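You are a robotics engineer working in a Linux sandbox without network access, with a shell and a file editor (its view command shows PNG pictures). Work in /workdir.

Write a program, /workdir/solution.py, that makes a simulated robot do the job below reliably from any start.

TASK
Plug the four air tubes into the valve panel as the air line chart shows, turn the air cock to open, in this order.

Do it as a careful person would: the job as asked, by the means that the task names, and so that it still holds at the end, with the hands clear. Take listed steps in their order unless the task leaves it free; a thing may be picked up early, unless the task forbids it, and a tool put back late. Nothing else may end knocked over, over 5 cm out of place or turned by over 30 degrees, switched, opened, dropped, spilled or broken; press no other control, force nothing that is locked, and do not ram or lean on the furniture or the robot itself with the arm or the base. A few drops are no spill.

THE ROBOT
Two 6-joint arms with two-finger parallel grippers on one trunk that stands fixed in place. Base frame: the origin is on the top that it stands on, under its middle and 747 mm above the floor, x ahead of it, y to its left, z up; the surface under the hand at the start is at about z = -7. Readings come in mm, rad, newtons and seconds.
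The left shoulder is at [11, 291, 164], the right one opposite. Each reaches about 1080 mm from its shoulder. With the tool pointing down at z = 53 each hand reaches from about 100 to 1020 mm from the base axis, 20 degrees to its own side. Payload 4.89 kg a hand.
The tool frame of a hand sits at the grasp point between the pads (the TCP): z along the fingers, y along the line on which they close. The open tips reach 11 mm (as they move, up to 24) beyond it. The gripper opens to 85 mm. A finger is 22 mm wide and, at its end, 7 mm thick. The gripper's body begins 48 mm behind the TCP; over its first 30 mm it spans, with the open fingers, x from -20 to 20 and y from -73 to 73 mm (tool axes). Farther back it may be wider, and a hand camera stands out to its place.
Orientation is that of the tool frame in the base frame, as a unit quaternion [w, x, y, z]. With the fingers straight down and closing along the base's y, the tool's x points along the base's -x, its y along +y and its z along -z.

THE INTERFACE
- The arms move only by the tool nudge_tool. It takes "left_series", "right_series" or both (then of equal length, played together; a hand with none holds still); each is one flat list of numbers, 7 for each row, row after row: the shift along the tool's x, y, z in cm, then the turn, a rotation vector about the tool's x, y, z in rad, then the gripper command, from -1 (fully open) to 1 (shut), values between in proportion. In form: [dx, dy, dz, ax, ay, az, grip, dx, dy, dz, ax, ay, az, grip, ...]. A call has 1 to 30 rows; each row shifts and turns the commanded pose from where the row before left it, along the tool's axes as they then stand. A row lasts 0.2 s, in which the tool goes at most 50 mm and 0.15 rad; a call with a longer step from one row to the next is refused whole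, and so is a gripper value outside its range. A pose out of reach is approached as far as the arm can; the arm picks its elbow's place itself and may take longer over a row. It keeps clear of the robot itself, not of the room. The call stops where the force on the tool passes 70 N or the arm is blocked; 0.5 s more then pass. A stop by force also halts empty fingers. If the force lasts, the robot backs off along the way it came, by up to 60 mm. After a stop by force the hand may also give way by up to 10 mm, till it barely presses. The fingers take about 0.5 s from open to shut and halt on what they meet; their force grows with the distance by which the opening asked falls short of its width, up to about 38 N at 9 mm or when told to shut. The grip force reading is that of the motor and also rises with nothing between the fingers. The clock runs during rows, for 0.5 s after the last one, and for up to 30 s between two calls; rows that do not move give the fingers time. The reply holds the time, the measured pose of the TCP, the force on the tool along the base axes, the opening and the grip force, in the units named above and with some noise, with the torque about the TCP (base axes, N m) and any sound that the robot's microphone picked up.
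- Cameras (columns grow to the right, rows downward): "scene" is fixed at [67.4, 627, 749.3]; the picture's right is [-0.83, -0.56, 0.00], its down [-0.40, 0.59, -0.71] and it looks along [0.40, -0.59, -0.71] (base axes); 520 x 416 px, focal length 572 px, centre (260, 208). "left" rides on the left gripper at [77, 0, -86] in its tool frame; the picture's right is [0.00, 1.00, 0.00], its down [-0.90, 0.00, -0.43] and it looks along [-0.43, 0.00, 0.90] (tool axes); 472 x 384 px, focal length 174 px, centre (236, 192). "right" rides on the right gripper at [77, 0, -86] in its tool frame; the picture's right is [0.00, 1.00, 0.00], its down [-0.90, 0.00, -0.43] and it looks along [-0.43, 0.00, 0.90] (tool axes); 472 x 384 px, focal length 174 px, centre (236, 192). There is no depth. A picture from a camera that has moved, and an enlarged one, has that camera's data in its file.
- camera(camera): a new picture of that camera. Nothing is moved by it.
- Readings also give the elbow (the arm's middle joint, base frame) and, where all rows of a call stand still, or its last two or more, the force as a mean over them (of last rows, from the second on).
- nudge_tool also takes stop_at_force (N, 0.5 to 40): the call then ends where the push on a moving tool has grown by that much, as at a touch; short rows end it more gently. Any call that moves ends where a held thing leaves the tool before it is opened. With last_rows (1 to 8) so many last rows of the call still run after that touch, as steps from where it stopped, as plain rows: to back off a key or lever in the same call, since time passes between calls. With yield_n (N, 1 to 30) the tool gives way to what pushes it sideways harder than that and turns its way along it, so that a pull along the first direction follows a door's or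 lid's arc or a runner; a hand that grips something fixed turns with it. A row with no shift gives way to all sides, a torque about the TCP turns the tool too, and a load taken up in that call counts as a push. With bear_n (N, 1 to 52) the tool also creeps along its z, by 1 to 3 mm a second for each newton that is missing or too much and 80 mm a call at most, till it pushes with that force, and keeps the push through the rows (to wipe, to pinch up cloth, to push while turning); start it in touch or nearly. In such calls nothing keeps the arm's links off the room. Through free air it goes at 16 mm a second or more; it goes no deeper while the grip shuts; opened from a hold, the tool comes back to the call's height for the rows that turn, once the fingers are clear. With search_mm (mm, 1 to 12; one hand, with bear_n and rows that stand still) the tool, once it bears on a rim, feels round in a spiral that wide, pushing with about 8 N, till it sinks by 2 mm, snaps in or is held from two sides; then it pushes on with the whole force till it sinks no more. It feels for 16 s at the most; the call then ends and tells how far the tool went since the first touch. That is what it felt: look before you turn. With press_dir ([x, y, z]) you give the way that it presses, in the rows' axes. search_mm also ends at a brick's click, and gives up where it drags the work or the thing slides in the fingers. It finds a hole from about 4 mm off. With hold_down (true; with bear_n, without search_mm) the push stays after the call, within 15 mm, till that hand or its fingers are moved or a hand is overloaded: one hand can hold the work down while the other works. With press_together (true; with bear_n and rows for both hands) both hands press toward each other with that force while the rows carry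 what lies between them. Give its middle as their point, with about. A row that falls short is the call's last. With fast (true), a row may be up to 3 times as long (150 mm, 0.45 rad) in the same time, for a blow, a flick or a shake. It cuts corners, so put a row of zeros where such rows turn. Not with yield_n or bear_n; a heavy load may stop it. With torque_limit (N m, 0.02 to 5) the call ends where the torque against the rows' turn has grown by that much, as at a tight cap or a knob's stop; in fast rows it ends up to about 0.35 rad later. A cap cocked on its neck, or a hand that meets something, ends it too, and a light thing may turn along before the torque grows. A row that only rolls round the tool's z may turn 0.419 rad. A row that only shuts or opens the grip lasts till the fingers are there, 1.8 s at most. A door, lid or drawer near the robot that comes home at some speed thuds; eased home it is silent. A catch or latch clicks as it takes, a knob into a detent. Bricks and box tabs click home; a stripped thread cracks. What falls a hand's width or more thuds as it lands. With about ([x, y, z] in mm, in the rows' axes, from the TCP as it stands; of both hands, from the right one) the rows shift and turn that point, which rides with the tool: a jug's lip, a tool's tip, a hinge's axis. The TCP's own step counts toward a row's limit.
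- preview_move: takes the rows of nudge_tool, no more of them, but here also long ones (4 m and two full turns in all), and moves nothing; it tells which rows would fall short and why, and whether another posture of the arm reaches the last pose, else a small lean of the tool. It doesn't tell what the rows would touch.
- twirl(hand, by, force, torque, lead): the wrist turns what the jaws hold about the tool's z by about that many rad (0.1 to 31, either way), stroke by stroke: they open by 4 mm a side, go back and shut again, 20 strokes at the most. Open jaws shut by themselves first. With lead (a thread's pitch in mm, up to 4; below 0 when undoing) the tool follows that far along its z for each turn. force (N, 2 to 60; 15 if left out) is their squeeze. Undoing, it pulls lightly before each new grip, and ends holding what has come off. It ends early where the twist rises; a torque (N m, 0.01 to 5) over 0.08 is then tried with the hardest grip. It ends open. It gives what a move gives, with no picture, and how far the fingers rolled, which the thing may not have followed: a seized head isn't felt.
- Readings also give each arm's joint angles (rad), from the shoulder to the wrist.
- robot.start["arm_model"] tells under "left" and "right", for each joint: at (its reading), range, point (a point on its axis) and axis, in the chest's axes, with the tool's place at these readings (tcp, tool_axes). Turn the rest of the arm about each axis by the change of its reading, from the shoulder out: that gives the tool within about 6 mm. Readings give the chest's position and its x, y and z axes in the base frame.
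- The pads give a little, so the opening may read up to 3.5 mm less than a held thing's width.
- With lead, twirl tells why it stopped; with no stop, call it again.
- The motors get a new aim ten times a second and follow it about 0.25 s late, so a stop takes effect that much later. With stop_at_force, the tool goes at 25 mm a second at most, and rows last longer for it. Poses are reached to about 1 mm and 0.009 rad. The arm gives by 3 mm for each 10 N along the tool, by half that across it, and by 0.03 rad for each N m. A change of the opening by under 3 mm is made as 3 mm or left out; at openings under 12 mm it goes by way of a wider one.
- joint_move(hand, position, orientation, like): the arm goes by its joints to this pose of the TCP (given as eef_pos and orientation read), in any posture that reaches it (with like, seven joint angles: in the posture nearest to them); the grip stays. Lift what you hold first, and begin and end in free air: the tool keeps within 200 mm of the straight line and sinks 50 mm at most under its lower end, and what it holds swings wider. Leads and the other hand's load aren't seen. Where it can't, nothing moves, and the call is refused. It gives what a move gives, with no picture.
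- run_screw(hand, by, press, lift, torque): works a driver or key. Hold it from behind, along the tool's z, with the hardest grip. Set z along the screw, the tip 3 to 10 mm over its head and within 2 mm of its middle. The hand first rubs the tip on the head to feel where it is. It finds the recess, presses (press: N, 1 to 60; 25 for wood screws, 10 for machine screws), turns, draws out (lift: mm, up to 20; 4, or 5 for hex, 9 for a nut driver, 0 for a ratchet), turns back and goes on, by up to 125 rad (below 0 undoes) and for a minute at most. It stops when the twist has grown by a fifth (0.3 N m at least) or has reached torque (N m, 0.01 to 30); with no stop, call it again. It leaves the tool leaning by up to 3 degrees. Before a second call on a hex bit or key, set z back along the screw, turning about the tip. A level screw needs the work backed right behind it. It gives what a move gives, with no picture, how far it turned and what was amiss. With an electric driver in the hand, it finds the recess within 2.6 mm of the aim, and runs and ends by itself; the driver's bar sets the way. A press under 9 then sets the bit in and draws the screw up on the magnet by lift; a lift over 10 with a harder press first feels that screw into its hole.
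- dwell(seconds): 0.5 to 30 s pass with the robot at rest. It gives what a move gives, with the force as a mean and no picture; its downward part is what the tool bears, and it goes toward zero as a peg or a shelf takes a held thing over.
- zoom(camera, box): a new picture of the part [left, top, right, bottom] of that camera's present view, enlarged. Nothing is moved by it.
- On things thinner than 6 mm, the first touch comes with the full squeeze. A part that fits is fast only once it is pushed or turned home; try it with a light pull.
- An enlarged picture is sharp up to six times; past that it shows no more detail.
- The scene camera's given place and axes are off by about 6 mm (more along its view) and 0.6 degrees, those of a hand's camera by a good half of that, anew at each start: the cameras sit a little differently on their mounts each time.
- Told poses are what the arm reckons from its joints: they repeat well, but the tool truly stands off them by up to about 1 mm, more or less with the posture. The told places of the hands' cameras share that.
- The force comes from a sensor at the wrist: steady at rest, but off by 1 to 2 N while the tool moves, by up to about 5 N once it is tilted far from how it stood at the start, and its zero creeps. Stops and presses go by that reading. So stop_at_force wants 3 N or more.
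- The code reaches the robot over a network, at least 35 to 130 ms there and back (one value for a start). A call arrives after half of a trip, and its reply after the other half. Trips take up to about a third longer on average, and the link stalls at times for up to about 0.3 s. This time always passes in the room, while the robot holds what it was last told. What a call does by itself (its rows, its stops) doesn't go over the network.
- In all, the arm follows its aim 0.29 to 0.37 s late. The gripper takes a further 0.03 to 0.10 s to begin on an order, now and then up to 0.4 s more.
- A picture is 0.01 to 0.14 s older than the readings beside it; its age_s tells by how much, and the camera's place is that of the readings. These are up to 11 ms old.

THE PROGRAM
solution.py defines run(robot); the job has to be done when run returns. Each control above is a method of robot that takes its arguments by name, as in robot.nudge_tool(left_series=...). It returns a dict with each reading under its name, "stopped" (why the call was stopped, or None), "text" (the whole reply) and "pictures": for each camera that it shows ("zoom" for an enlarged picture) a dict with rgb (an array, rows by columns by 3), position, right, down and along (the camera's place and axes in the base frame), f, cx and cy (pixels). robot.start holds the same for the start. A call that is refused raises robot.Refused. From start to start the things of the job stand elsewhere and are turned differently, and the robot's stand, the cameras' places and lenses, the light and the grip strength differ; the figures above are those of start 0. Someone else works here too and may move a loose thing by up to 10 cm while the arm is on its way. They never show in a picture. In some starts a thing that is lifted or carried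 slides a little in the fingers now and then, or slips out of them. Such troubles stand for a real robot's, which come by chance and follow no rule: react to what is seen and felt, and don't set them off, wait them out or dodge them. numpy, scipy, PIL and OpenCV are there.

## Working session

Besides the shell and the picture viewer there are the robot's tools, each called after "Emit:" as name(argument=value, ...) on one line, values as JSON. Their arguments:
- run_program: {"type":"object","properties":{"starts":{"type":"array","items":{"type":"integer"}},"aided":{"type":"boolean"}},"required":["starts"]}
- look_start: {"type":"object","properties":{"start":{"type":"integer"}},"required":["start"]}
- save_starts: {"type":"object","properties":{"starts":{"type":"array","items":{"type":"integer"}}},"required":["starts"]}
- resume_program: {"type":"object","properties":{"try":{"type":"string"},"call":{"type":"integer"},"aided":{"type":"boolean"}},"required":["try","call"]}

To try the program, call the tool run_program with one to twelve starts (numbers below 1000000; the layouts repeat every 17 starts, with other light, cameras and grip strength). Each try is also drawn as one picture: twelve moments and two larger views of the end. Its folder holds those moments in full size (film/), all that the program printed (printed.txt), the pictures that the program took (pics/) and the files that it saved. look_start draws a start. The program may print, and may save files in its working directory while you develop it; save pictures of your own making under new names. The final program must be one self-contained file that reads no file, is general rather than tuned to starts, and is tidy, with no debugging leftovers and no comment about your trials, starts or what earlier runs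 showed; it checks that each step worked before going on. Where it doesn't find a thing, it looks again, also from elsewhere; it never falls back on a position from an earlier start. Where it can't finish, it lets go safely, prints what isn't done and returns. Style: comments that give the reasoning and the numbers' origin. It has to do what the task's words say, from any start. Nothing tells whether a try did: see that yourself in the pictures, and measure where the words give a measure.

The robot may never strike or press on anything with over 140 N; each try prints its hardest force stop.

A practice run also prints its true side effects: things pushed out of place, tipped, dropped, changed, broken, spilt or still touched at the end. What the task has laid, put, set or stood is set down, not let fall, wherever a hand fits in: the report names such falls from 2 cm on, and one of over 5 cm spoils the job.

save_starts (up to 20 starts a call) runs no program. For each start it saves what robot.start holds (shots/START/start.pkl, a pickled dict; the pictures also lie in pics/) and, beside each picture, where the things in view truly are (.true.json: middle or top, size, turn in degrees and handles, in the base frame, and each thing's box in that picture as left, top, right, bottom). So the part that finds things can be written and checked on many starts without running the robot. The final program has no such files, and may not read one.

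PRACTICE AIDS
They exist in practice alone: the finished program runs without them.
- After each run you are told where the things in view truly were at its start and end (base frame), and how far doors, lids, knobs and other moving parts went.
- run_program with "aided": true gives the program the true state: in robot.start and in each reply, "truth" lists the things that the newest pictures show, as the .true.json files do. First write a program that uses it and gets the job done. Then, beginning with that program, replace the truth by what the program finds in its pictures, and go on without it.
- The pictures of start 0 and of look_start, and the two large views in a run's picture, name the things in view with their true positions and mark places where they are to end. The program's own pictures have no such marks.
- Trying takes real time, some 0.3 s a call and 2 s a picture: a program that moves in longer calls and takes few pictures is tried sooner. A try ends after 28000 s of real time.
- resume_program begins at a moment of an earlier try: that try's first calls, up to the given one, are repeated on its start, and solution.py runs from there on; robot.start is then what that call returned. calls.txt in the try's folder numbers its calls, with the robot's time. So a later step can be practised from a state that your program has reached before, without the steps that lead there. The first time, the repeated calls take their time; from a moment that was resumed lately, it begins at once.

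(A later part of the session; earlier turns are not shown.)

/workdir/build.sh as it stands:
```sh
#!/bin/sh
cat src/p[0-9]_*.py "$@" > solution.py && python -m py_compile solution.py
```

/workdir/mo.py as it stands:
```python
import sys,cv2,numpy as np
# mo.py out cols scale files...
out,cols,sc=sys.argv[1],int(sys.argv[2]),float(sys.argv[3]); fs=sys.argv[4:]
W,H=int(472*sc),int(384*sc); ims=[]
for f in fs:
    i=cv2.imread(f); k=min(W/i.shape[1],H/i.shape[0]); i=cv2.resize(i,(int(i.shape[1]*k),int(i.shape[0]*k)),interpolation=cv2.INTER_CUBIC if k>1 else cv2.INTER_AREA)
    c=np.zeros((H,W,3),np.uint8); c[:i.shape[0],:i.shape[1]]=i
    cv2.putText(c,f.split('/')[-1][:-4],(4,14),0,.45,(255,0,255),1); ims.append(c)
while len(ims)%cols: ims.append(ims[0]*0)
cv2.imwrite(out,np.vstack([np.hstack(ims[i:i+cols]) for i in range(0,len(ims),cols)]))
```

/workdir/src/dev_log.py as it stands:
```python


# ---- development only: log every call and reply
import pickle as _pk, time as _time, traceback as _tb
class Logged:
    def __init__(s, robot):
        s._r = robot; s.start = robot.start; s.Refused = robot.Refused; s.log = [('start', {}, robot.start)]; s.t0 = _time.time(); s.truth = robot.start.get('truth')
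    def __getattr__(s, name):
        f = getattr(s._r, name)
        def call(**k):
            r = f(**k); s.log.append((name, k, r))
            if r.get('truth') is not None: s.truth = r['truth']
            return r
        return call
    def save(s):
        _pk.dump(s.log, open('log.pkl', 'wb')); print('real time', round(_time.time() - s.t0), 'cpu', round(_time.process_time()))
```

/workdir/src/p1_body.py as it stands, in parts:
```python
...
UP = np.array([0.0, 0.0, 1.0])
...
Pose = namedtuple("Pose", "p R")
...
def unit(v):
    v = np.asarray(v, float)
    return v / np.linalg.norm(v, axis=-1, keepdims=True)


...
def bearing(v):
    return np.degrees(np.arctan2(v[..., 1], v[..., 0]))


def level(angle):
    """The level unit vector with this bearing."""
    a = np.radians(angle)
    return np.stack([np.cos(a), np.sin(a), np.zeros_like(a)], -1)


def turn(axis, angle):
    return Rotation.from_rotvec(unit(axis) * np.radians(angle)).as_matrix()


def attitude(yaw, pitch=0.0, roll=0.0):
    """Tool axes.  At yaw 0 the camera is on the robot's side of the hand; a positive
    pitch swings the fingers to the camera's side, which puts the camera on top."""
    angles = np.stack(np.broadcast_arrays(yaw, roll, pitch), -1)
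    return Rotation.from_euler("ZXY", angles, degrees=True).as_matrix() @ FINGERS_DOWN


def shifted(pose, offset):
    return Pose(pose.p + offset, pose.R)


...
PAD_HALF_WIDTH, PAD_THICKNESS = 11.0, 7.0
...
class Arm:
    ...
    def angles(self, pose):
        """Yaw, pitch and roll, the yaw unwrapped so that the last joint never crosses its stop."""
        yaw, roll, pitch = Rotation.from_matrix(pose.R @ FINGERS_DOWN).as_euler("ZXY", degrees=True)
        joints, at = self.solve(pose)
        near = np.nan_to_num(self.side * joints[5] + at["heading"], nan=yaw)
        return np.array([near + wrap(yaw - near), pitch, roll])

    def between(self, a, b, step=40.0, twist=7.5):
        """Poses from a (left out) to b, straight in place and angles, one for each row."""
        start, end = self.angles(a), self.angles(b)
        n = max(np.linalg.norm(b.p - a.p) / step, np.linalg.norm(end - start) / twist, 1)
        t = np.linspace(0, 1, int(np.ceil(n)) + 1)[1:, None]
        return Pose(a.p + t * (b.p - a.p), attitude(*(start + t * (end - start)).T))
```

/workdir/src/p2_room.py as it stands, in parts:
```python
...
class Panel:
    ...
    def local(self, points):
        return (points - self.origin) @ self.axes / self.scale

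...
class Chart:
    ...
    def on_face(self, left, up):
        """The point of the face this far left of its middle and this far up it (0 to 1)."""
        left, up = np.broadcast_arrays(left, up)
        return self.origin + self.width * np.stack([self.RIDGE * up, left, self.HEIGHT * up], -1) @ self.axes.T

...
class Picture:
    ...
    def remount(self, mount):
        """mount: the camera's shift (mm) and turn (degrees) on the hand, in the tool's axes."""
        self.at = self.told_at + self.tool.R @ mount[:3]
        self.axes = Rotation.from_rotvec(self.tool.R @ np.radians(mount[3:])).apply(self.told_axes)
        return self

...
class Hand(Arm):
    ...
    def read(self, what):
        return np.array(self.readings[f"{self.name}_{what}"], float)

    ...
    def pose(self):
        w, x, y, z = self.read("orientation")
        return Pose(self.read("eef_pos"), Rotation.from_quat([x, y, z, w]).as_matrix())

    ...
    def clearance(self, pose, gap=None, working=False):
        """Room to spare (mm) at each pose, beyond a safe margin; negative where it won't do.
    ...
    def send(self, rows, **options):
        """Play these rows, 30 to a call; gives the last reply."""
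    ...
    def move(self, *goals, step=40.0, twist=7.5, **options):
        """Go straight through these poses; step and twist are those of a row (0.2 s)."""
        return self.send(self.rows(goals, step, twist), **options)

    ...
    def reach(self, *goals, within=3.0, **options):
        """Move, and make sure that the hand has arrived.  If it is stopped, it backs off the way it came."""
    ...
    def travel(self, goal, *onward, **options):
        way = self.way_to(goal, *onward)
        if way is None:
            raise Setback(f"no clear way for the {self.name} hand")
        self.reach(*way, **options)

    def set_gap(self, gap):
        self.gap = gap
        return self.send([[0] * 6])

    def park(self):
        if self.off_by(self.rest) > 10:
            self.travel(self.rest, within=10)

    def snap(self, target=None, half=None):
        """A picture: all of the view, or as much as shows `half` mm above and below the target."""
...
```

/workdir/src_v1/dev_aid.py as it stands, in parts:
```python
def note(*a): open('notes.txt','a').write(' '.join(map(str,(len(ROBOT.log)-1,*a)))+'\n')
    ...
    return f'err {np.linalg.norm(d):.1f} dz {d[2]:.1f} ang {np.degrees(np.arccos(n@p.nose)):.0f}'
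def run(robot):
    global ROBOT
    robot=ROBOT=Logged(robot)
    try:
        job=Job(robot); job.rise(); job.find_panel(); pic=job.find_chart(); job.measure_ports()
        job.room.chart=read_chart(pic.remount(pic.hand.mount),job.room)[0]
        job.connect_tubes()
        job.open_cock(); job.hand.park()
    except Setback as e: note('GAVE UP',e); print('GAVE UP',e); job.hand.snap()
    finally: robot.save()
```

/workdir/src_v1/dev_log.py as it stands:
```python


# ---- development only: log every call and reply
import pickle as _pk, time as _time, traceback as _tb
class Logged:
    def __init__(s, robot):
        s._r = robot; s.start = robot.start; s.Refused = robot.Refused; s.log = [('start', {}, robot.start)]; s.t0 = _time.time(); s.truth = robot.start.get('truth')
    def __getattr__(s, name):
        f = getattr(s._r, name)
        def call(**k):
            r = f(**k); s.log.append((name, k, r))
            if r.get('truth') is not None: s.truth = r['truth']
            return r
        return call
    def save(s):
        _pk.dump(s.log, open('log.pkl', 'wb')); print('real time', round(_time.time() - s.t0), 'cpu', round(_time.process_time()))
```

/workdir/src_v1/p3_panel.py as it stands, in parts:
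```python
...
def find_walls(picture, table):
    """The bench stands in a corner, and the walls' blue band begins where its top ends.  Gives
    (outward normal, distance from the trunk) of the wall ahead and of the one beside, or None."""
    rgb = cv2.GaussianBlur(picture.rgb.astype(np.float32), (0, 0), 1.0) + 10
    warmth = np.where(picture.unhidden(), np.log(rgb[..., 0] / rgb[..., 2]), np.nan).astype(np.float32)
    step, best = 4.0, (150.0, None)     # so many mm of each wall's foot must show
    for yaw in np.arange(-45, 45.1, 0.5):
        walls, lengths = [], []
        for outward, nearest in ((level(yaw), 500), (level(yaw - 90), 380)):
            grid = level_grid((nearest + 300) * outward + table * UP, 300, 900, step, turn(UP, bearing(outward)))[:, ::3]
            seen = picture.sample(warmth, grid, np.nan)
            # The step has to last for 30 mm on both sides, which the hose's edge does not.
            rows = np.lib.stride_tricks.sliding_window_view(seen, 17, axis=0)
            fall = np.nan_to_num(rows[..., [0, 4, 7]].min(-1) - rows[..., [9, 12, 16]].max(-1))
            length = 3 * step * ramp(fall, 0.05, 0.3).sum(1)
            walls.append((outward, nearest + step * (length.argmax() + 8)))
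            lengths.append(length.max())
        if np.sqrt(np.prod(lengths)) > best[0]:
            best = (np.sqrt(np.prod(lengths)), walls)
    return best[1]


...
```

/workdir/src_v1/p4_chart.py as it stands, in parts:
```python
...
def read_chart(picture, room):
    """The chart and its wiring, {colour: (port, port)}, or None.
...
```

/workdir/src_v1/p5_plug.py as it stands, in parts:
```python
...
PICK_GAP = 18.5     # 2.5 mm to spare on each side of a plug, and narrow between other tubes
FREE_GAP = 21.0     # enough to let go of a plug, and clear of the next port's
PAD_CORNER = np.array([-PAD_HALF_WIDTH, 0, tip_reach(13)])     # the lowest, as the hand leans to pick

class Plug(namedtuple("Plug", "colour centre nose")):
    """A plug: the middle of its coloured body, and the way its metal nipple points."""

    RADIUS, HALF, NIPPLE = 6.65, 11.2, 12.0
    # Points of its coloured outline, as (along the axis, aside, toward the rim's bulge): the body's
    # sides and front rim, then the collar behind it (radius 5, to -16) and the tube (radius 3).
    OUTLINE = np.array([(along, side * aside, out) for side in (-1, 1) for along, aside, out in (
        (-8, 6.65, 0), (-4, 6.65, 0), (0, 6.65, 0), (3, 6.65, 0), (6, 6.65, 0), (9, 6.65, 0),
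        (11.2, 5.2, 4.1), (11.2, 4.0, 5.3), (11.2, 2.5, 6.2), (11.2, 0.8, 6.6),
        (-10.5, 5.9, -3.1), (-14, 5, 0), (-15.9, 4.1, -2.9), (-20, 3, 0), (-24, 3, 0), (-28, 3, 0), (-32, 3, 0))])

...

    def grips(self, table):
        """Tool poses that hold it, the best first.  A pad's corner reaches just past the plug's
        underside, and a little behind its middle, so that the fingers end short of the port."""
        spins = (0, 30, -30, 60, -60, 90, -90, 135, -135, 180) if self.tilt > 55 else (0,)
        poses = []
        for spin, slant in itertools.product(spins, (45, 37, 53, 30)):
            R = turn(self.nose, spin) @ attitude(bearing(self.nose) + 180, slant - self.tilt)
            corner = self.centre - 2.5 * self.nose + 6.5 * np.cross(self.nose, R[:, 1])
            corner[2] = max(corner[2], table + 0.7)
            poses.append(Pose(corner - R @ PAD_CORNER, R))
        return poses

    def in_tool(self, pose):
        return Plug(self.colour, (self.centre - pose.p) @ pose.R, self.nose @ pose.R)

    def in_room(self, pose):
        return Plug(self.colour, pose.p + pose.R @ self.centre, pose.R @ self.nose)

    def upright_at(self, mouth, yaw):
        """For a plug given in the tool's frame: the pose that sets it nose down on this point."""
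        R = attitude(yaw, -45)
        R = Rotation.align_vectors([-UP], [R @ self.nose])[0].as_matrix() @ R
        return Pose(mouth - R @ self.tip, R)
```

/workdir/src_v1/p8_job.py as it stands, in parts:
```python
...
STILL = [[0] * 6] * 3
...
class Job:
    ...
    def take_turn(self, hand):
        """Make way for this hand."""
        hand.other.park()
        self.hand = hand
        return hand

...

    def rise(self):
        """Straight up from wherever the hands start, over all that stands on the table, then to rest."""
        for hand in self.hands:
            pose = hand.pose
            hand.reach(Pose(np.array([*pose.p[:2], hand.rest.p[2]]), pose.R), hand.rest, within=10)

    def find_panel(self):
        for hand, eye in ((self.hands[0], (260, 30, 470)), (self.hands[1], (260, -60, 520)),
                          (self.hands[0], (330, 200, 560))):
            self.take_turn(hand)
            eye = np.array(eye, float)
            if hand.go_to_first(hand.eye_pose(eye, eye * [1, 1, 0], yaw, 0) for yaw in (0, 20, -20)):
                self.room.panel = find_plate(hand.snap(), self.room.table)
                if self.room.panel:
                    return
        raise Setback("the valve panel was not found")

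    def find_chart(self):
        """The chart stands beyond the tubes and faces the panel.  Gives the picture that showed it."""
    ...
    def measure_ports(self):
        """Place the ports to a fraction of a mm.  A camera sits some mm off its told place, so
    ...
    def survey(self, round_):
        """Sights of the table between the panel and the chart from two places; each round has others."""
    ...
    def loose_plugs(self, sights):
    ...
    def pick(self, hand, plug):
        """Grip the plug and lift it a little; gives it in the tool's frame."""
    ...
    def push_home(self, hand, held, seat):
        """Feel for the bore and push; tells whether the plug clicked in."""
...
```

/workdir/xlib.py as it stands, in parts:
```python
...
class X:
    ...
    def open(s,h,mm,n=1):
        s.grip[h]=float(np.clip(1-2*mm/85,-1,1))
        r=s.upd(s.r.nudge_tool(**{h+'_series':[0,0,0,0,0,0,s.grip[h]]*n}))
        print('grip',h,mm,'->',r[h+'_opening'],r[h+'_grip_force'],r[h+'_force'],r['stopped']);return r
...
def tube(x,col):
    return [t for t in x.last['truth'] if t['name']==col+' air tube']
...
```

```bash
cd /workdir && python - <<'E'
s=open('src/p5_plug.py').read()
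a=s.index('    def grips(self, table):'); b=s.index('    def in_tool')
s=s[:a]+'''    def grips(self, table, slants=SLANTS):
        """Tool poses that hold it, the best first.  A pad's corner reaches just past the plug's
        underside, and a little behind its middle, so that the fingers end short of the port."""
        poses = []
        for spin, slant in itertools.product((0, 20, -20, 40, -40, 65, -65), slants):
            R = turn(self.nose, spin) @ attitude(bearing(self.nose) + 180, slant - self.tilt)
            back = np.interp(slant, (0, 30), (12, 2.5))     # upright pads lie along the whole body
            p = self.centre - back * self.nose + 6.5 * np.cross(self.nose, R[:, 1]) - R @ PAD_CORNER
            sunk = table + 0.7 - lowest_fingertip(Pose(p, R))
            # Only a plug that stands up off the table can be taken from aside.
            if spin == 0 or sunk < 1:
                poses.append(Pose(p + max(sunk, 0) * UP, R))
        return poses

    def way_out(self, R):
        """The way by which fingers with these axes come and go: the steepest that passes
        the plug on both sides, unless that runs along the tube."""
        up = unit(UP - R[..., 2, 1, None] * R[..., 1])
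        return np.where((up + R[..., 2]) @ self.nose[:, None] > 0, up, -R[..., 2])

'''+s[b:]
a=s.index('    def upright_at')
s=s[:a]+'''    def carried(self, tip, yaw, tilt=90.0):
        """For a plug given in the tool's frame: the pose that has its tip at this point, nose down by `tilt`."""
        R = attitude(yaw, np.degrees(np.arctan2(self.nose[2], self.nose[0])) - tilt)
        return Pose(tip - R @ self.tip, R)
'''
s=s.replace('''

class Plug(''','''SLANTS = (45, 37, 53, 30)   # of the hand from the upright, over a plug that lies flat


def lowest_fingertip(pose):
    corners = list(itertools.product((-PAD_HALF_WIDTH, PAD_HALF_WIDTH),
                                     np.array([-1, 1]) * (PICK_GAP / 2 + PAD_THICKNESS), [PAD_CORNER[2]]))
    return pose.p[2] + np.min(corners @ pose.R[2])


class Plug(''',1)
open('src/p5_plug.py','w').write(s)

s=open('src/p8_job.py').read()
s=s.replace('upright_at','carried')
a=s.index('    def rise(self):'); b=s.index('    def find_panel')
s=s[:a]+'''    def rise(self):
        """Straight up from wherever the hands start, over all that stands on the table, then out to
        rest, as far as the walls allow.  The right hand looks for them before and after it rises."""
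        room = self.room
        room.walls = find_walls(self.hands[1].snap(), room.table)
        for hand in self.hands:
            hand.reach(Pose(np.array([*hand.pose.p[:2], hand.rest.p[2]]), hand.pose.R), within=10)
        room.walls = room.walls or find_walls(self.hands[1].snap(), room.table)
        for hand in self.hands:
            while hand.clearance(hand.rest) < 5 and abs(hand.rest.p[1]) > 200:
                hand.rest = hand.station = shifted(hand.rest, (0, -20 * hand.side, 0))
            hand.reach(hand.rest, within=10)

'''+s[b:]
open('src/p8_job.py','w').write(s)
s=open('src/p3_panel.py').read()
s=s.replace("of the wall ahead and of the one beside, or None.","of the wall ahead and of the one beside, if seen.").replace("step, best = 4.0, (150.0, None) ","step, best = 4.0, (150.0, [])   ")
open('src/p3_panel.py','w').write(s)

s=open('src/dev_aid.py').read()
open('src/dev_note.py','w').write(s[:s.index('def run(')])
open('src/dev_aid.py','w').write(s[s.index('def run('):])
E
cat > src/x_lay.py <<'E'

def tplugs(colour):
    T=ROBOT.truth; out=[]
    for t in T:
        if t['name']==colour+' air plug':
            c=np.array(t['centre']); tube=[u for u in T if u['name']==colour+' air tube']
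            n=unit(c-min((np.array(k) for k in tube[0]['corners']),key=lambda k:np.linalg.norm(k-c))) if tube and 'corners' in tube[0] else UP
            out.append(Plug(colour,c-3.3*n,n))
    return out
def tchart(): return [(t['centre'],t['yaw'],t['tilt']) for t in ROBOT.truth if 'chart' in t['name']]
def run(robot):
    global ROBOT
    robot=ROBOT=Logged(robot)
    try:
        job=Job(robot); job.rise(); job.find_panel(); pic=job.find_chart(); job.measure_ports()
        room=job.room; panel=room.panel; L,R=job.hands
        chart=room.chart=read_chart(pic.remount(pic.hand.mount),job.room)[0]
        note('walls',room.walls,R.rest.p,'chart',chart.on_face(0,0)+chart.axes[:,0]*chart.DEPTH*chart.width/2,chart.yaw,chart.width,tchart())
        sights=job.survey(0); plugs=job.loose_plugs(sights)
        far=max(tplugs('green'),key=lambda p:panel.local(p.centre)[0])
        if panel.local(far.centre)[0]<350:
            plug=max([p for p in plugs if p.colour=='green'],key=lambda p:p.centre[1])
            job.take_turn(L); held=job.pick(L,plug)
            def rep(tag):
                robot.camera(camera='scene'); L.send(STILL)
                h=held.in_room(L.pose); f=max(tplugs('green'),key=lambda p:np.linalg.norm(p.centre-h.centre)); d=f.centre-h.tip
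                note(tag,'free: r',round(np.hypot(*d[:2])),'brg',round(bearing(d)-panel.yaw),'dz',round(d[2]),'z',round(f.centre[2]-room.table),'tilt',round(f.tilt),'nosebrg',round(bearing(f.nose)-panel.yaw),'local',panel.local(f.centre).round())
            port=panel.ports['B']
            def at(r,b,z,tilt,yaw=None):
                p=port+r*level(panel.yaw+b); p[2]=room.table+z
                return held.carried(p,panel.yaw+(b if yaw is None else yaw),tilt)
            for tilt,zs in ((0,(150,250,320,380)),(45,(300,220,160))):
                for z in zs:
                    L.reach(at(150,-10,z,tilt,-90),step=25); rep(f'tilt {tilt} z {z}')
            L.reach(at(150,-10,300,45,-90),at(110,-45,300,45),step=25); rep('over')
            L.reach(at(110,-45,100,45),step=25); rep('down')
            seat=held.carried(port,panel.yaw-180+25); away=unit(seat.R[:,2]*[-1,-1,0])
            L.reach(shifted(seat,30*UP+80*away),step=25); rep('pre')
            L.reach(shifted(seat,20*UP),shifted(seat,6*UP),step=15,within=.6); rep('hover')
            job.push_home(L,held,seat); rep('in')
            L.set_gap(FREE_GAP); pose=L.pose
            L.reach(shifted(pose,-30*pose.R[:,2]),shifted(pose,40*UP+90*away),step=20); rep('out')
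        else:
            g=[q for q in far.grips(room.table,(30,15,0,-15)) if R.clearance(q,PICK_GAP,True)>3][0]
            ridge=chart.on_face(0.1,1)
            hold=Pose(ridge+5*UP,attitude(chart.yaw-90)); note('hold clearance',L.clearance(hold,30,True))
            R.gap=PICK_GAP+6; R.travel(shifted(g,60*UP),shifted(g,10*UP)); R.move(g,step=3,stop_at_force=5); R.set_gap(0); note('grip',R.opening,R.angles(g))
            R.station=R.pose; L.gap=40
            L.travel(shifted(hold,70*UP)); L.snap(ridge,60); L.set_gap(26)
            r=L.move(shifted(hold,35*UP)); r=L.move(shifted(hold,-35*UP),step=4,stop_at_force=4); note('touch',r['stopped'],L.pose.p-ridge,L.read('force'),tchart())
            r=L.send(STILL*2,bear_n=15,hold_down=True); note('bear',r['stopped'],L.pose.p-ridge,L.read('force'),tchart())
            corner=chart.on_face(-.5,0); way=level(chart.yaw-90-15)
            start=shifted(R.pose,6*UP); R.reach(start)
            n=np.linalg.norm((far.centre-corner)[:2]); end=corner+way*(n+110); end[2]=start.p[2]
            goal=Pose(end,attitude(chart.yaw+90-15,R.angles(g)[1]))
            for q in zip(*R.between(start,goal,15,30)):
                r=R.move(Pose(*q),step=5,stop_at_force=25); R.send(STILL)
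                note('pull',panel.local(R.pose.p).round(),R.read('force'),L.read('force'),bool(r['stopped']),tchart(),[panel.local(p.centre)[:2].round().tolist() for p in tplugs('green')])
            robot.camera(camera='scene'); R.snap()
            L.move(shifted(L.pose,70*UP)); note(tchart()); R.set_gap(30); R.move(shifted(R.pose,200*UP)); R.snap(); L.snap()
    except Setback as e: note('GAVE UP',e); print('GAVE UP',e); job.hand.snap()
    finally: robot.save()
E
./build.sh src/dev_log.py src/dev_note.py src/x_lay.py
```

```text
(no output)
```

Emit:
run_program(starts=[0,12], aided=true)

```text
start 0: the program ran to its end; ended at 129 s after 105 calls; force stops 0; side effects: none; picture: runs/016_start0/film.png
truly, at the start (base frame, mm): blue air tube middle [402.0, 107.0, -2.0]; blue air plug middle [392.0, 307.0, -1.0], turned 7.0 degrees; blue air plug middle [370.0, -90.0, 0.0], turned -177.0 degrees; yellow air tube middle [404.0, -102.0, -3.0]; yellow air plug middle [399.0, 96.0, -1.0], turned -147.0 degrees; yellow air plug middle [457.0, -292.0, -1.0], turned 18.0 degrees; red air tube middle [457.0, 65.0, -3.0]; red air plug middle [491.0, 262.0, -1.0], turned 162.0 degrees; red air plug middle [458.0, -134.0, -1.0], turned -6.0 degrees; green air tube middle [492.0, -2.0, -3.0]; green air plug middle [490.0, 199.0, -1.0], turned 175.0 degrees; green air plug middle [498.0, -202.0, -1.0], turned -8.0 degrees; air cock middle [263.0, -228.0, 37.0], turned to 0.0 degrees (shut 0.0, open 90.0); air line chart middle [630.0, 104.0, 118.0], turned -95.0 degrees
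truly, at the end (base frame, mm): blue air tube middle [402.0, 107.0, -2.0]; blue air plug middle [393.0, 307.0, -1.0], turned 7.0 degrees; blue air plug middle [370.0, -90.0, 0.0], turned -176.0 degrees; yellow air tube middle [404.0, -102.0, -3.0]; yellow air plug middle [399.0, 96.0, -1.0], turned -161.0 degrees; yellow air plug middle [457.0, -292.0, -1.0], turned 19.0 degrees; red air tube middle [457.0, 65.0, -3.0]; red air plug middle [491.0, 262.0, -1.0], turned 162.0 degrees; red air plug middle [458.0, -134.0, -1.0], turned -4.0 degrees; green air tube middle [304.0, 48.0, 88.0]; green air plug middle [245.0, 162.0, 51.0], turned -154.0 degrees; green air plug middle [408.0, -81.0, 1.0], turned 35.0 degrees; air cock middle [263.0, -228.0, 37.0], turned to 0.0 degrees (shut 0.0, open 90.0); air line chart middle [630.0, 104.0, 118.0], turned -95.0 degrees
truly, parts that move: air cock turns from 0 (shut) to 90 (open) degrees: 0 at the start, 0 to 0 on the way, 0 at the end
real time 140 cpu 7

start 12: the program ran to its end; ended at 124 s after 96 calls; force stops 0; side effects: none; picture: runs/016_start12/film.png
truly, at the start (base frame, mm): blue air tube middle [272.0, 190.0, -4.0]; blue air plug middle [256.0, 389.0, -1.0], turned -5.0 degrees; blue air plug middle [332.0, 1.0, -1.0], turned -146.0 degrees; yellow air tube middle [456.0, 67.0, -4.0]; yellow air plug middle [338.0, 227.0, -1.0], turned -122.0 degrees; yellow air plug middle [562.0, -102.0, -1.0], turned 25.0 degrees; red air tube middle [385.0, 172.0, -1.0]; red air plug middle [367.0, 372.0, -1.0], turned 7.0 degrees; red air plug middle [392.0, -29.0, -1.0], turned 179.0 degrees; green air tube middle [497.0, 64.0, -1.0]; green air plug middle [402.0, 236.0, -1.0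], turned -161.0 degrees; green air plug middle [618.0, -89.0, 0.0], turned -70.0 degrees; air cock middle [276.0, -156.0, 36.0], turned to 0.0 degrees (shut 0.0, open 90.0); air line chart middle [583.0, 226.0, 127.0], turned -81.0 degrees
truly, at the end (base frame, mm): blue air tube middle [272.0, 190.0, -4.0]; blue air plug middle [256.0, 389.0, -1.0], turned -5.0 degrees; blue air plug middle [332.0, 1.0, -1.0], turned -146.0 degrees; yellow air tube middle [421.0, 47.0, -4.0]; yellow air plug middle [346.0, 229.0, -1.0], turned -130.0 degrees; yellow air plug middle [483.0, -144.0, -1.0], turned 16.0 degrees; red air tube middle [384.0, 171.0, -1.0]; red air plug middle [365.0, 371.0, -1.0], turned 7.0 degrees; red air plug middle [390.0, -30.0, -1.0], turned -180.0 degrees; green air tube middle [483.0, -62.0, -3.0]; green air plug middle [412.0, 112.0, -1.0], turned -163.0 degrees; green air plug middle [458.0, -208.0, -1.0], turned -55.0 degrees; air cock middle [276.0, -156.0, 36.0], turned to 0.0 degrees (shut 0.0, open 90.0); air line chart middle [624.0, 115.0, 126.0], turned -78.0 degrees
truly, parts that move: air cock turns from 0 (shut) to 90 (open) degrees: 0 at the start, 0 to 0 on the way, 0 at the end
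real time 153 cpu 7
```

```bash
cd /workdir && cat runs/016_start0/notes.txt runs/016_start12/notes.txt | cut -c1-260
```

```text
43 ports 36 0.42 0.19 0.9798237151341382
43 walls [(array([0.99939083, 0.0348995 , 0.        ]), np.float64(776.0)), (array([ 0.0348995 , -0.99939083,  0.        ]), np.float64(580.0))] [ 400. -380.  500.] chart [632.46611092 103.30743128  -6.00111457] -4.861340174693737 396.8949123658416 [([630.0, 1
59 close 1.0 [ 1.9  0.3 -0.8] 0.01 err 0.8 dz 0.2 ang 0
61 descent True True -1.5
67 tilt 0 z 150 free: r 380 brg -76 dz -143 z 7 tilt 11 nosebrg -89 local [ 254. -287.  -45.]
70 tilt 0 z 250 free: r 323 brg -80 dz -236 z 14 tilt 37 nosebrg -92 local [ 222. -234.  -38.]
73 tilt 0 z 320 free: r 230 brg -91 dz -301 z 19 tilt 60 nosebrg -145 local [ 160. -145.  -33.]
76 tilt 0 z 380 free: r 148 brg -91 dz -333 z 47 tilt 75 nosebrg 178 local [160. -61.  -4.]
79 tilt 45 z 300 free: r 171 brg -92 dz -256 z 44 tilt 72 nosebrg -172 local [157. -85.  -7.]
82 tilt 45 z 220 free: r 267 brg -90 dz -201 z 19 tilt 56 nosebrg -133 local [ 163. -182.  -33.]
85 tilt 45 z 160 free: r 274 brg -88 dz -144 z 15 tilt 44 nosebrg -157 local [ 171. -190.  -36.]
88 over free: r 169 brg -49 dz -258 z 42 tilt 73 nosebrg -137 local [205. -93.  -9.]
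91 down free: r 193 brg -46 dz -86 z 14 tilt 41 nosebrg -179 local [ 228. -104.  -37.]
94 pre free: r 281 brg -71 dz -70 z 11 tilt 28 nosebrg -71 local [ 178. -121.  -41.]
98 hover free: r 279 brg -57 dz -46 z 10 tilt 22 nosebrg -52 local [ 168. -122.  -41.]
99 push 32 snap [1.0, 1.2, -14.0] 18.1 1.0 -0.5 : it sank and bears again, or is held from
101 in free: r 289 brg -57 dz -28 z 8 tilt 19 nosebrg -54 local [ 168. -134.  -44.]
105 out free: r 291 brg -75 dz -69 z 8 tilt 19 nosebrg -54 local [ 168. -134.  -44.]
43 ports 36 0.31 0.18 0.9624990923959375
43 walls [(array([0.9781476 , 0.20791169, 0.        ]), np.float64(760.0)), (array([ 0.20791169, -0.9781476 ,  0.        ]), np.float64(556.0))] [ 400. -300.  500.] chart [583.71459977 228.24865811  -6.60204857] 9.058207236365462 424.9738986850867 [([583.0, 22
51 hold clearance -21.42845511907194
55 grip 13.2 [1.17897271e+02 9.06399820e+00 1.27222187e-14]
61 touch stopped in row 12 (left hand): the force on the tool changed by as much as was asked; the commanded pose now lies on the row's line, as far along as the tool got [-0.57989621 -0.44849724  2.7185446 ] [ 0.  -0.3  0.3] [([584.0, 227.0, 127.0], -81.0, 0)
62 bear None [-0.47989621  0.25150276 -9.0814554 ] [-1.3 -0.8  3.3] [([590.0, 228.0, 127.0], -82.0, 1)]
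65 pull [ 366. -292.  -19.] [-0.8  2.   0.1] [-2.   0.2  6.2] False [([597.0, 229.0, 126.0], -83.0, 0)] [[223.0, 81.0], [366.0, -294.0]]
67 pull [ 354. -302.  -17.] [-1.5  3.4  0.1] [ 0.9 -0.9  3.9] False [([599.0, 227.0, 127.0], -82.0, 0)] [[219.0, 76.0], [355.0, -303.0]]
69 pull [ 342. -312.  -17.] [-1.3  5.1 -0.4] [ 1.1 -2.2  3.3] False [([602.0, 221.0, 127.0], -80.0, 0)] [[220.0, 68.0], [342.0, -313.0]]
71 pull [ 331. -322.  -19.] [-0.6  1.6  0. ] [-0.2 -0.5  2.3] False [([605.0, 211.0, 126.0], -79.0, 0)] [[219.0, 54.0], [331.0, -323.0]]
73 pull [ 319. -331.  -18.] [0.5 4.5 0.1] [-0.3 -1.8  3.2] False [([607.0, 203.0, 127.0], -78.0, 0)] [[219.0, 44.0], [319.0, -332.0]]
75 pull [ 306. -342.  -18.] [-0.6  1.1  0.1] [ 1.2 -0.9  1.8] False [([609.0, 186.0, 126.0], -81.0, 0)] [[216.0, 31.0], [306.0, -344.0]]
77 pull [ 296. -351.  -18.] [0.9 4.7 0.3] [-0.5 -2.8  2.8] False [([608.0, 177.0, 127.0], -81.0, 0)] [[215.0, 26.0], [296.0, -352.0]]
79 pull [ 283. -361.  -18.] [ 1.3  6.6 -0.3] [-1.2 -3.2  3.9] False [([609.0, 166.0, 128.0], -81.0, 0)] [[216.0, 17.0], [282.0, -362.0]]
81 pull [ 271. -372.  -17.] [1.1 6.  0.7] [-1.  -3.1  3.4] False [([609.0, 154.0, 130.0], -82.0, 1)] [[217.0, 8.0], [272.0, -372.0]]
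83 pull [ 260. -380.  -18.] [2.2 7.6 0.4] [-2.7 -5.9  5.5] False [([610.0, 143.0, 132.0], -83.0, 1)] [[217.0, -4.0], [259.0, -382.0]]
85 pull [ 247. -391.  -18.] [ 2.6 10.9  0.7] [-1.8 -7.3  6.8] False [([606.0, 130.0, 134.0], -85.0, 2)] [[217.0, -12.0], [246.0, -391.0]]
87 pull [ 238. -398.  -16.] [ 5.6 20.7  3.1] [ -5.3 -14.2  10.9] False [([605.0, 124.0, 139.0], -85.0, 4)] [[217.0, -23.0], [238.0, -399.0]]
89 pull [ 224. -410.  -15.] [ 8.9 24.7  6.7] [ -6.5 -14.8  10.1] False [([604.0, 114.0, 141.0], -86.0, 4)] [[214.0, -38.0], [224.0, -411.0]]
92 [([624.0, 115.0, 126.0], -78.0, 0)]
```

```bash
cd /workdir && python mo.py v/a.png 3 1.2 $(ls runs/016_start12/pics/*.png | tail -5) $(ls runs/016_start0/pics/*.png | tail -1)
```

```text
(no output)
```

View /workdir/v/a.png

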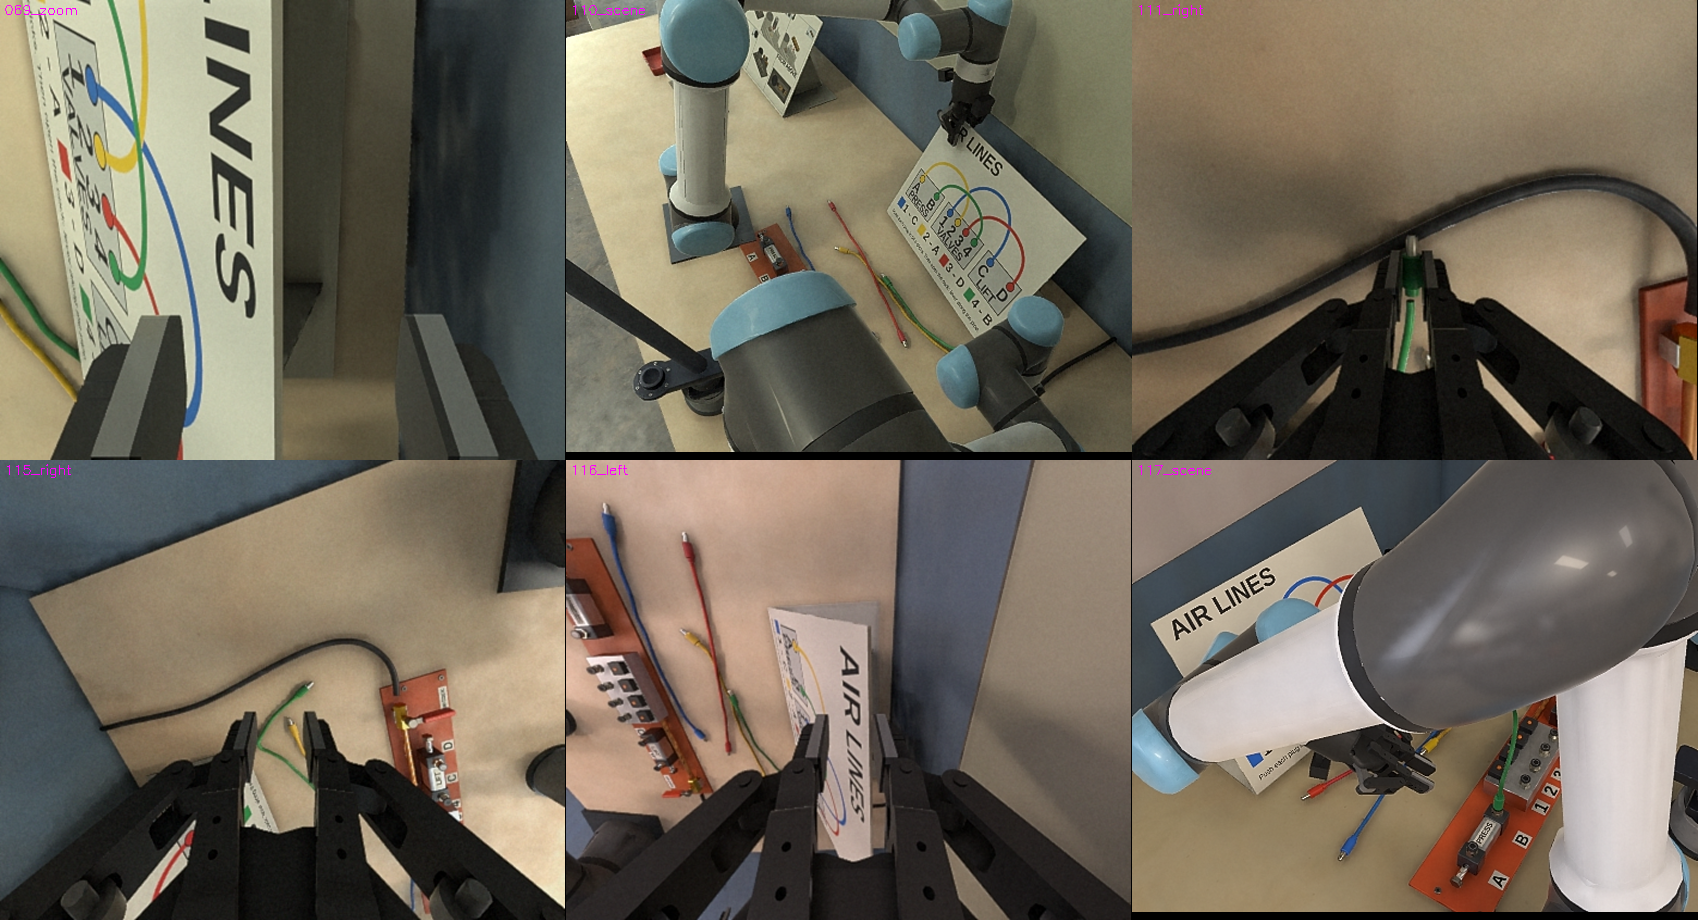

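```bash
cd /workdir && python - <<'E'
s=open('src/x_lay.py').read()
a=s.index("            ridge=chart.on_face(0.1,1)"); b=s.index("    except Setback")
s=s[:a]+'''            Rh=attitude(chart.yaw-90,-38,-30); note('y',Rh[:,1]@chart.axes,'z',Rh[:,2]@chart.axes)
            edge=chart.on_face(0.5,0.19); hold=Pose(edge-2*Rh[:,2],Rh); note('hold clearance',L.clearance(hold,30,True))
            L.gap=34; L.travel(shifted(hold,60*chart.axes[:,1])); L.snap(edge,60)
            L.reach(shifted(hold,35*chart.axes[:,1])); L.reach(hold,step=10); L.set_gap(0); note('pinch',L.opening,L.read('force'),tchart())
            L.station=L.pose
            R.gap=PICK_GAP+6; R.travel(shifted(g,60*UP),shifted(g,10*UP)); R.move(g,step=3,stop_at_force=5); R.set_gap(0); note('grip',R.opening,R.angles(g))
            corner=chart.on_face(-.5,0); way=level(chart.yaw-90-4)
            start=shifted(R.pose,6*UP); R.reach(start)
            n=np.linalg.norm((far.centre-corner)[:2]); end=corner+way*n; end[2]=start.p[2]
            goal=Pose(end,attitude(chart.yaw+90-4,R.angles(g)[1])); R.reach(goal,step=15)
            for d in range(0,100,7):
                r=R.move(shifted(goal,d*way),step=5,stop_at_force=25); R.send(STILL)
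                note('pull',d,R.read('force'),L.read('force'),R.opening,bool(r['stopped']),tchart(),[panel.local(p.centre)[:2].round().tolist() for p in tplugs('green')])
                if np.linalg.norm(R.read('force'))>50: break
            robot.camera(camera='scene'); R.snap()
            R.set_gap(30); R.move(shifted(R.pose,200*UP)); R.move(Pose(corner+[-60,-40,150],attitude(0))); R.snap(corner,100)
            L.set_gap(34); L.move(shifted(hold,60*chart.axes[:,1])); note(tchart()); L.snap()
'''+s[b:]
s=s.replace("sights=job.survey(0); plugs=job.loose_plugs(sights)","R.park()")
open('src/x_lay.py','w').write(s)
E
./build.sh src/dev_log.py src/dev_note.py src/x_lay.py; python -c "
from off import *
print(attitude(-90,-38,-30).T.round(2))"
```

```text
[[-0.31  0.79 -0.53]
 [ 0.87  0.   -0.5 ]
 [-0.39 -0.62 -0.68]]
```

Emit:
run_program(starts=[3,12], aided=true)

```text
start 3: the program crashed; ended at 57 s after 45 calls; force stops 0; side effects: none; picture: runs/017_start3/film.png
truly, at the start (base frame, mm): blue air tube middle [286.0, 105.0, 0.0]; blue air plug middle [234.0, 298.0, 3.0], turned 4.0 degrees; blue air plug middle [359.0, -83.0, 3.0], turned -157.0 degrees; yellow air tube middle [442.0, 30.0, 0.0]; yellow air plug middle [362.0, 215.0, 3.0], turned -156.0 degrees; yellow air plug middle [516.0, -158.0, 3.0], turned 28.0 degrees; red air tube middle [342.0, 69.0, 0.0]; red air plug middle [294.0, 266.0, 3.0], turned -167.0 degrees; red air plug middle [391.0, -126.0, 3.0], turned 14.0 degrees; green air tube middle [539.0, -1.0, 4.0]; green air plug middle [435.0, 151.0, 3.0], turned -130.0 degrees; green air plug middle [696.0, -99.0, 4.0], turned 23.0 degrees; air cock middle [279.0, -207.0, 42.0], turned to 0.0 degrees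 (shut 0.0, open 90.0); air line chart middle [599.0, 180.0, 140.0], turned -77.0 degrees
truly, at the end (base frame, mm): blue air tube middle [286.0, 105.0, 0.0]; blue air plug middle [234.0, 298.0, 3.0], turned 4.0 degrees; blue air plug middle [359.0, -83.0, 3.0], turned -157.0 degrees; yellow air tube middle [442.0, 30.0, 0.0]; yellow air plug middle [362.0, 215.0, 3.0], turned -156.0 degrees; yellow air plug middle [516.0, -158.0, 3.0], turned 28.0 degrees; red air tube middle [342.0, 69.0, 0.0]; red air plug middle [294.0, 266.0, 3.0], turned -167.0 degrees; red air plug middle [391.0, -126.0, 3.0], turned 14.0 degrees; green air tube middle [539.0, -1.0, 4.0]; green air plug middle [435.0, 151.0, 3.0], turned -130.0 degrees; green air plug middle [696.0, -99.0, 4.0], turned 23.0 degrees; air cock middle [279.0, -207.0, 42.0], turned to 0.0 degrees (shut 0.0, open 90.0)
truly, parts that move: air cock turns from 0 (shut) to 90 (open) degrees: 0 at the start, 0 to 0 on the way, 0 at the end
real time 38 cpu 4
Traceback (most recent call last):
  File "solution.py", line 1450, in run
    g=[q for q in far.grips(room.table,(30,15,0,-15)) if R.clearance(q,PICK_GAP,True)>3][0]
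      ~~~~~~~~~~~~~~~~~~~~~~~~~~~~~~~~~~~~~~~~~~~~~~~~~~~~~~~~~~~~~~~~~~~~~~~~~~~~~~~~~~^^^
IndexError: list index out of range

start 12: the program ran to its end; ended at 118 s after 96 calls; force stops 0; side effects: none; picture: runs/017_start12/film.png
truly, at the start (base frame, mm): blue air tube middle [272.0, 190.0, -4.0]; blue air plug middle [256.0, 389.0, -1.0], turned -5.0 degrees; blue air plug middle [332.0, 1.0, -1.0], turned -146.0 degrees; yellow air tube middle [456.0, 67.0, -4.0]; yellow air plug middle [338.0, 227.0, -1.0], turned -122.0 degrees; yellow air plug middle [562.0, -102.0, -1.0], turned 25.0 degrees; red air tube middle [385.0, 172.0, -1.0]; red air plug middle [367.0, 372.0, -1.0], turned 7.0 degrees; red air plug middle [392.0, -29.0, -1.0], turned 179.0 degrees; green air tube middle [497.0, 64.0, -1.0]; green air plug middle [402.0, 236.0, -1.0], turned -161.0 degrees; green air plug middle [618.0, -89.0, 0.0], turned -70.0 degrees; air cock middle [276.0, -156.0, 36.0], turned to 0.0 degrees (shut 0.0, open 90.0); air line chart middle [583.0, 226.0, 127.0], turned -81.0 degrees
truly, at the end (base frame, mm): blue air tube middle [272.0, 190.0, -4.0]; blue air plug middle [256.0, 389.0, -1.0], turned -5.0 degrees; blue air plug middle [332.0, 1.0, -1.0], turned -146.0 degrees; yellow air tube middle [445.0, 62.0, -4.0]; yellow air plug middle [338.0, 227.0, -1.0], turned -122.0 degrees; yellow air plug middle [513.0, -125.0, -1.0], turned 6.0 degrees; red air tube middle [385.0, 172.0, -1.0]; red air plug middle [367.0, 372.0, -1.0], turned 7.0 degrees; red air plug middle [392.0, -29.0, -1.0], turned 179.0 degrees; green air tube middle [483.0, 52.0, -1.0]; green air plug middle [396.0, 227.0, -1.0], turned 18.0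 degrees; green air plug middle [569.0, -120.0, 0.0], turned -145.0 degrees; air cock middle [276.0, -156.0, 36.0], turned to 0.0 degrees (shut 0.0, open 90.0); air line chart middle [582.0, 225.0, 127.0], turned -82.0 degrees; new roller middle [125.0, 726.0, 17.0], turned 12.0 degrees
truly, parts that move: air cock turns from 0 (shut) to 90 (open) degrees: 0 at the start, 0 to 0 on the way, 0 at the end
real time 118 cpu 4
```

```bash
cd /workdir && cat runs/017_start3/notes.txt runs/017_start12/notes.txt | grep -v walls | cut -c1-200;  python mo.py v/a.png 4 1 $(ls runs/017_start12/pics/*.png | tail -5| head -4) $(ls runs/017_start3/pics/*.png | tail -5| head -4)
```

```text
43 ports 36 1.16 0.48 0.9979273938606643
43 ports 36 0.46 0.22 0.9624483737893101
45 y [ 8.66025404e-01 -1.08975317e-16 -5.00000000e-01] z [-0.39400538 -0.61566148 -0.68243733]
45 hold clearance -23.24610366650191
51 pinch 3.2 [0.  0.  1.2] [([584.0, 226.0, 127.0], -81.0, 0)]
55 grip 12.7 [1.17897271e+02 9.06399820e+00 1.27222187e-14]
59 pull 0 [-0.1  6.2 -0.3] [ 1.7 -6.4  1.5] 12.7 False [([582.0, 225.0, 128.0], -82.0, 0)] [[227.0, 85.0], [283.0, -308.0]]
61 pull 7 [-1.6 14.2 -0.5] [  1.6 -12.1   2.9] 12.7 False [([581.0, 223.0, 129.0], -82.0, 1)] [[226.0, 85.0], [283.0, -313.0]]
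63 pull 14 [-1.4 23.3 -0.7] [  2.4 -20.3   4.8] 12.7 False [([581.0, 221.0, 131.0], -82.0, 1)] [[224.0, 81.0], [282.0, -319.0]]
65 pull 21 [-2.3 30.5  0.4] [  3.3 -29.5   5.5] 12.7 False [([580.0, 218.0, 131.0], -82.0, 1)] [[226.0, 77.0], [281.0, -327.0]]
67 pull 28 [-2.1 32.5  0.7] [  3.9 -30.2   5.4] 12.7 False [([580.0, 217.0, 130.0], -82.0, 1)] [[226.0, 77.0], [281.0, -328.0]]
69 pull 35 [0.  0.9 0.8] [ 0.7 -2.   1. ] 0.0 False [([582.0, 226.0, 127.0], -82.0, 0)] [[221.0, 79.0], [324.0, -305.0]]
71 pull 42 [-0.3  0.7  0.4] [ 1.5 -1.1  0.3] 0.0 False [([582.0, 226.0, 127.0], -82.0, 0)] [[221.0, 79.0], [324.0, -305.0]]
73 pull 49 [0.2 0.6 0.9] [ 0.9 -1.3  0.4] 0.0 False [([582.0, 226.0, 127.0], -82.0, 0)] [[221.0, 79.0], [324.0, -305.0]]
75 pull 56 [-0.3  1.1  0.4] [ 0.7 -1.2  0.6] 0.0 False [([582.0, 225.0, 127.0], -82.0, 0)] [[221.0, 79.0], [324.0, -305.0]]
77 pull 63 [-0.4  1.5  0.3] [ 0.6 -1.5  0.9] 0.0 False [([582.0, 225.0, 127.0], -82.0, 0)] [[221.0, 79.0], [324.0, -305.0]]
79 pull 70 [-0.4  0.3 -0.1] [ 0.9 -1.3  0.2] 0.0 False [([582.0, 225.0, 127.0], -82.0, 0)] [[221.0, 79.0], [324.0, -305.0]]
81 pull 77 [-0.3  1.   0.4] [ 0.7 -1.6  0.5] 0.0 False [([582.0, 225.0, 127.0], -82.0, 0)] [[221.0, 79.0], [324.0, -305.0]]
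83 pull 84 [-0.4  0.9  0.5] [ 1.1 -1.3  0.7] 0.0 False [([582.0, 225.0, 127.0], -82.0, 0)] [[221.0, 79.0], [324.0, -305.0]]
85 pull 91 [-0.2  0.5  0.3] [ 0.8 -1.3  0.9] 0.0 False [([582.0, 225.0, 127.0], -82.0, 0)] [[221.0, 79.0], [324.0, -305.0]]
87 pull 98 [-0.8  0.5  0.8] [ 0.7 -1.6  0.4] 0.0 False [([582.0, 225.0, 127.0], -82.0, 0)] [[221.0, 79.0], [324.0, -305.0]]
95 [([582.0, 225.0, 127.0], -82.0, 0)]
```

View /workdir/v/a.png

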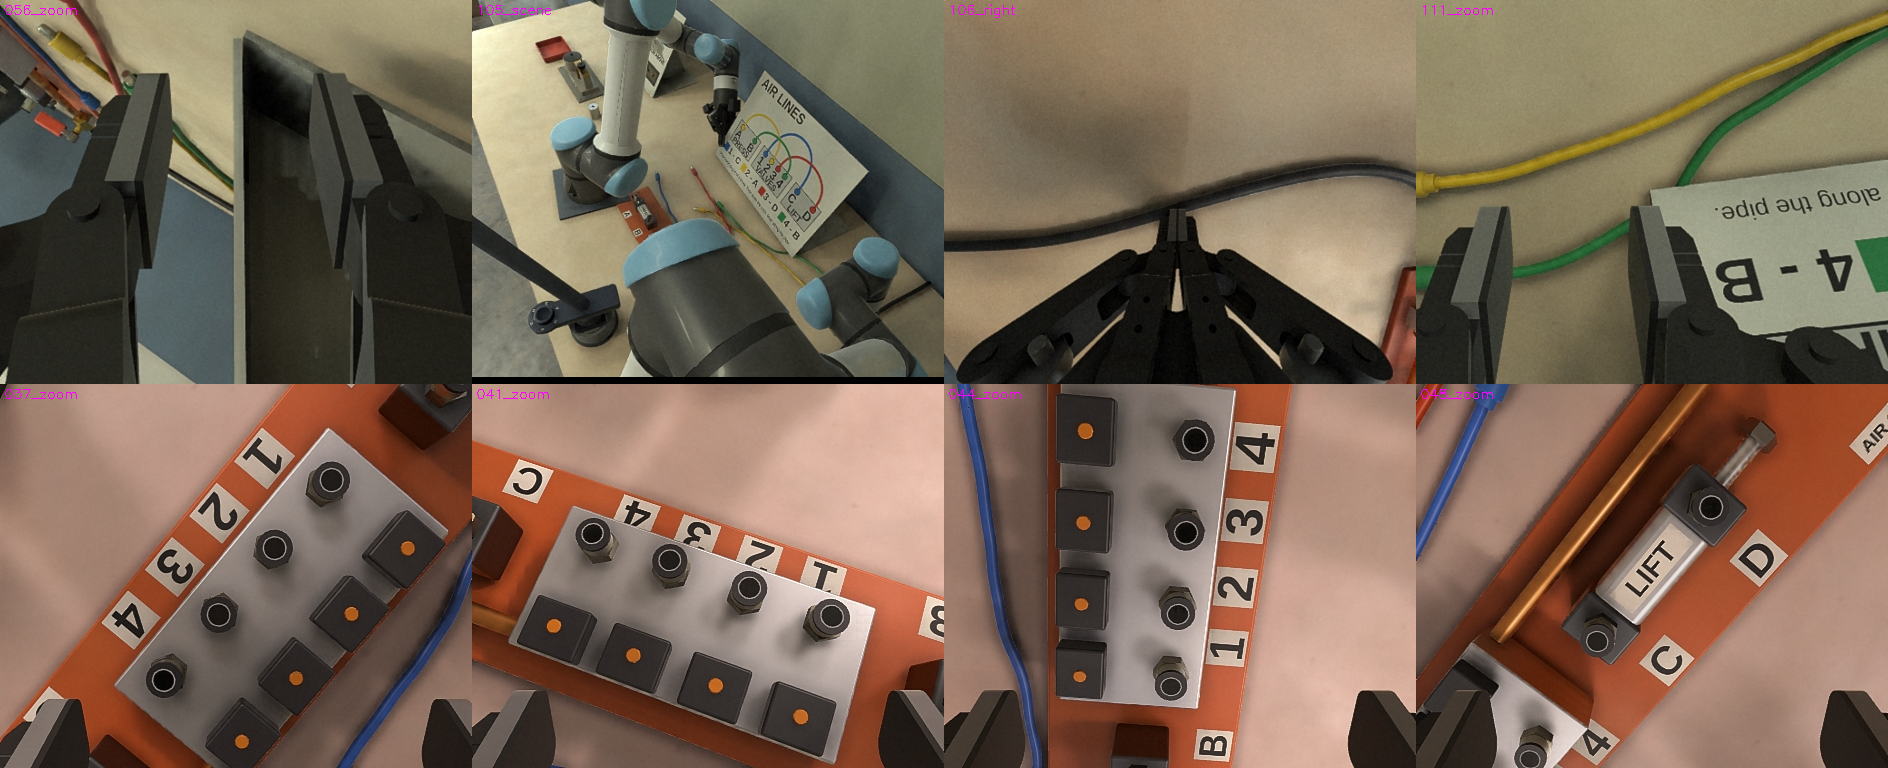

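```bash
cd /workdir && sed -n 55,60p runs/017_start12/calls.txt; cat > solution.py <<'E'
import numpy as np
from scipy.spatial.transform import Rotation
def run(robot):
    r=robot.start; a=np.radians(9-94); way=np.array([np.cos(a),np.sin(a),0]); p0=np.array(r['right_eef_pos'])
    for i in range(16):
        w,x,y,z=r['right_orientation']; R=Rotation.from_quat([x,y,z,w]).as_matrix()
        r=robot.nudge_tool(right_series=[0,0,0,0,0,0,1]*15,bear_n=18 if i<5 else 25,press_dir=(way@R).tolist())
        d=(np.array(r['right_eef_pos'])-p0)@way
        print(r['time_s'],round(d,1),r['right_force'],r['right_opening'],r['stopped'],[t['centre'][:2] for t in r['truth'] if t['name'] in('green air plug','air line chart')])
        if d>70 or r['right_opening']<5: break
    robot.camera(camera='scene')
E
```

```text
55 69.0 s nudge_tool
56 70.0 s nudge_tool
57 72.1 s nudge_tool
58 73.0 s nudge_tool
59 74.3 s nudge_tool
60 75.5 s nudge_tool
```

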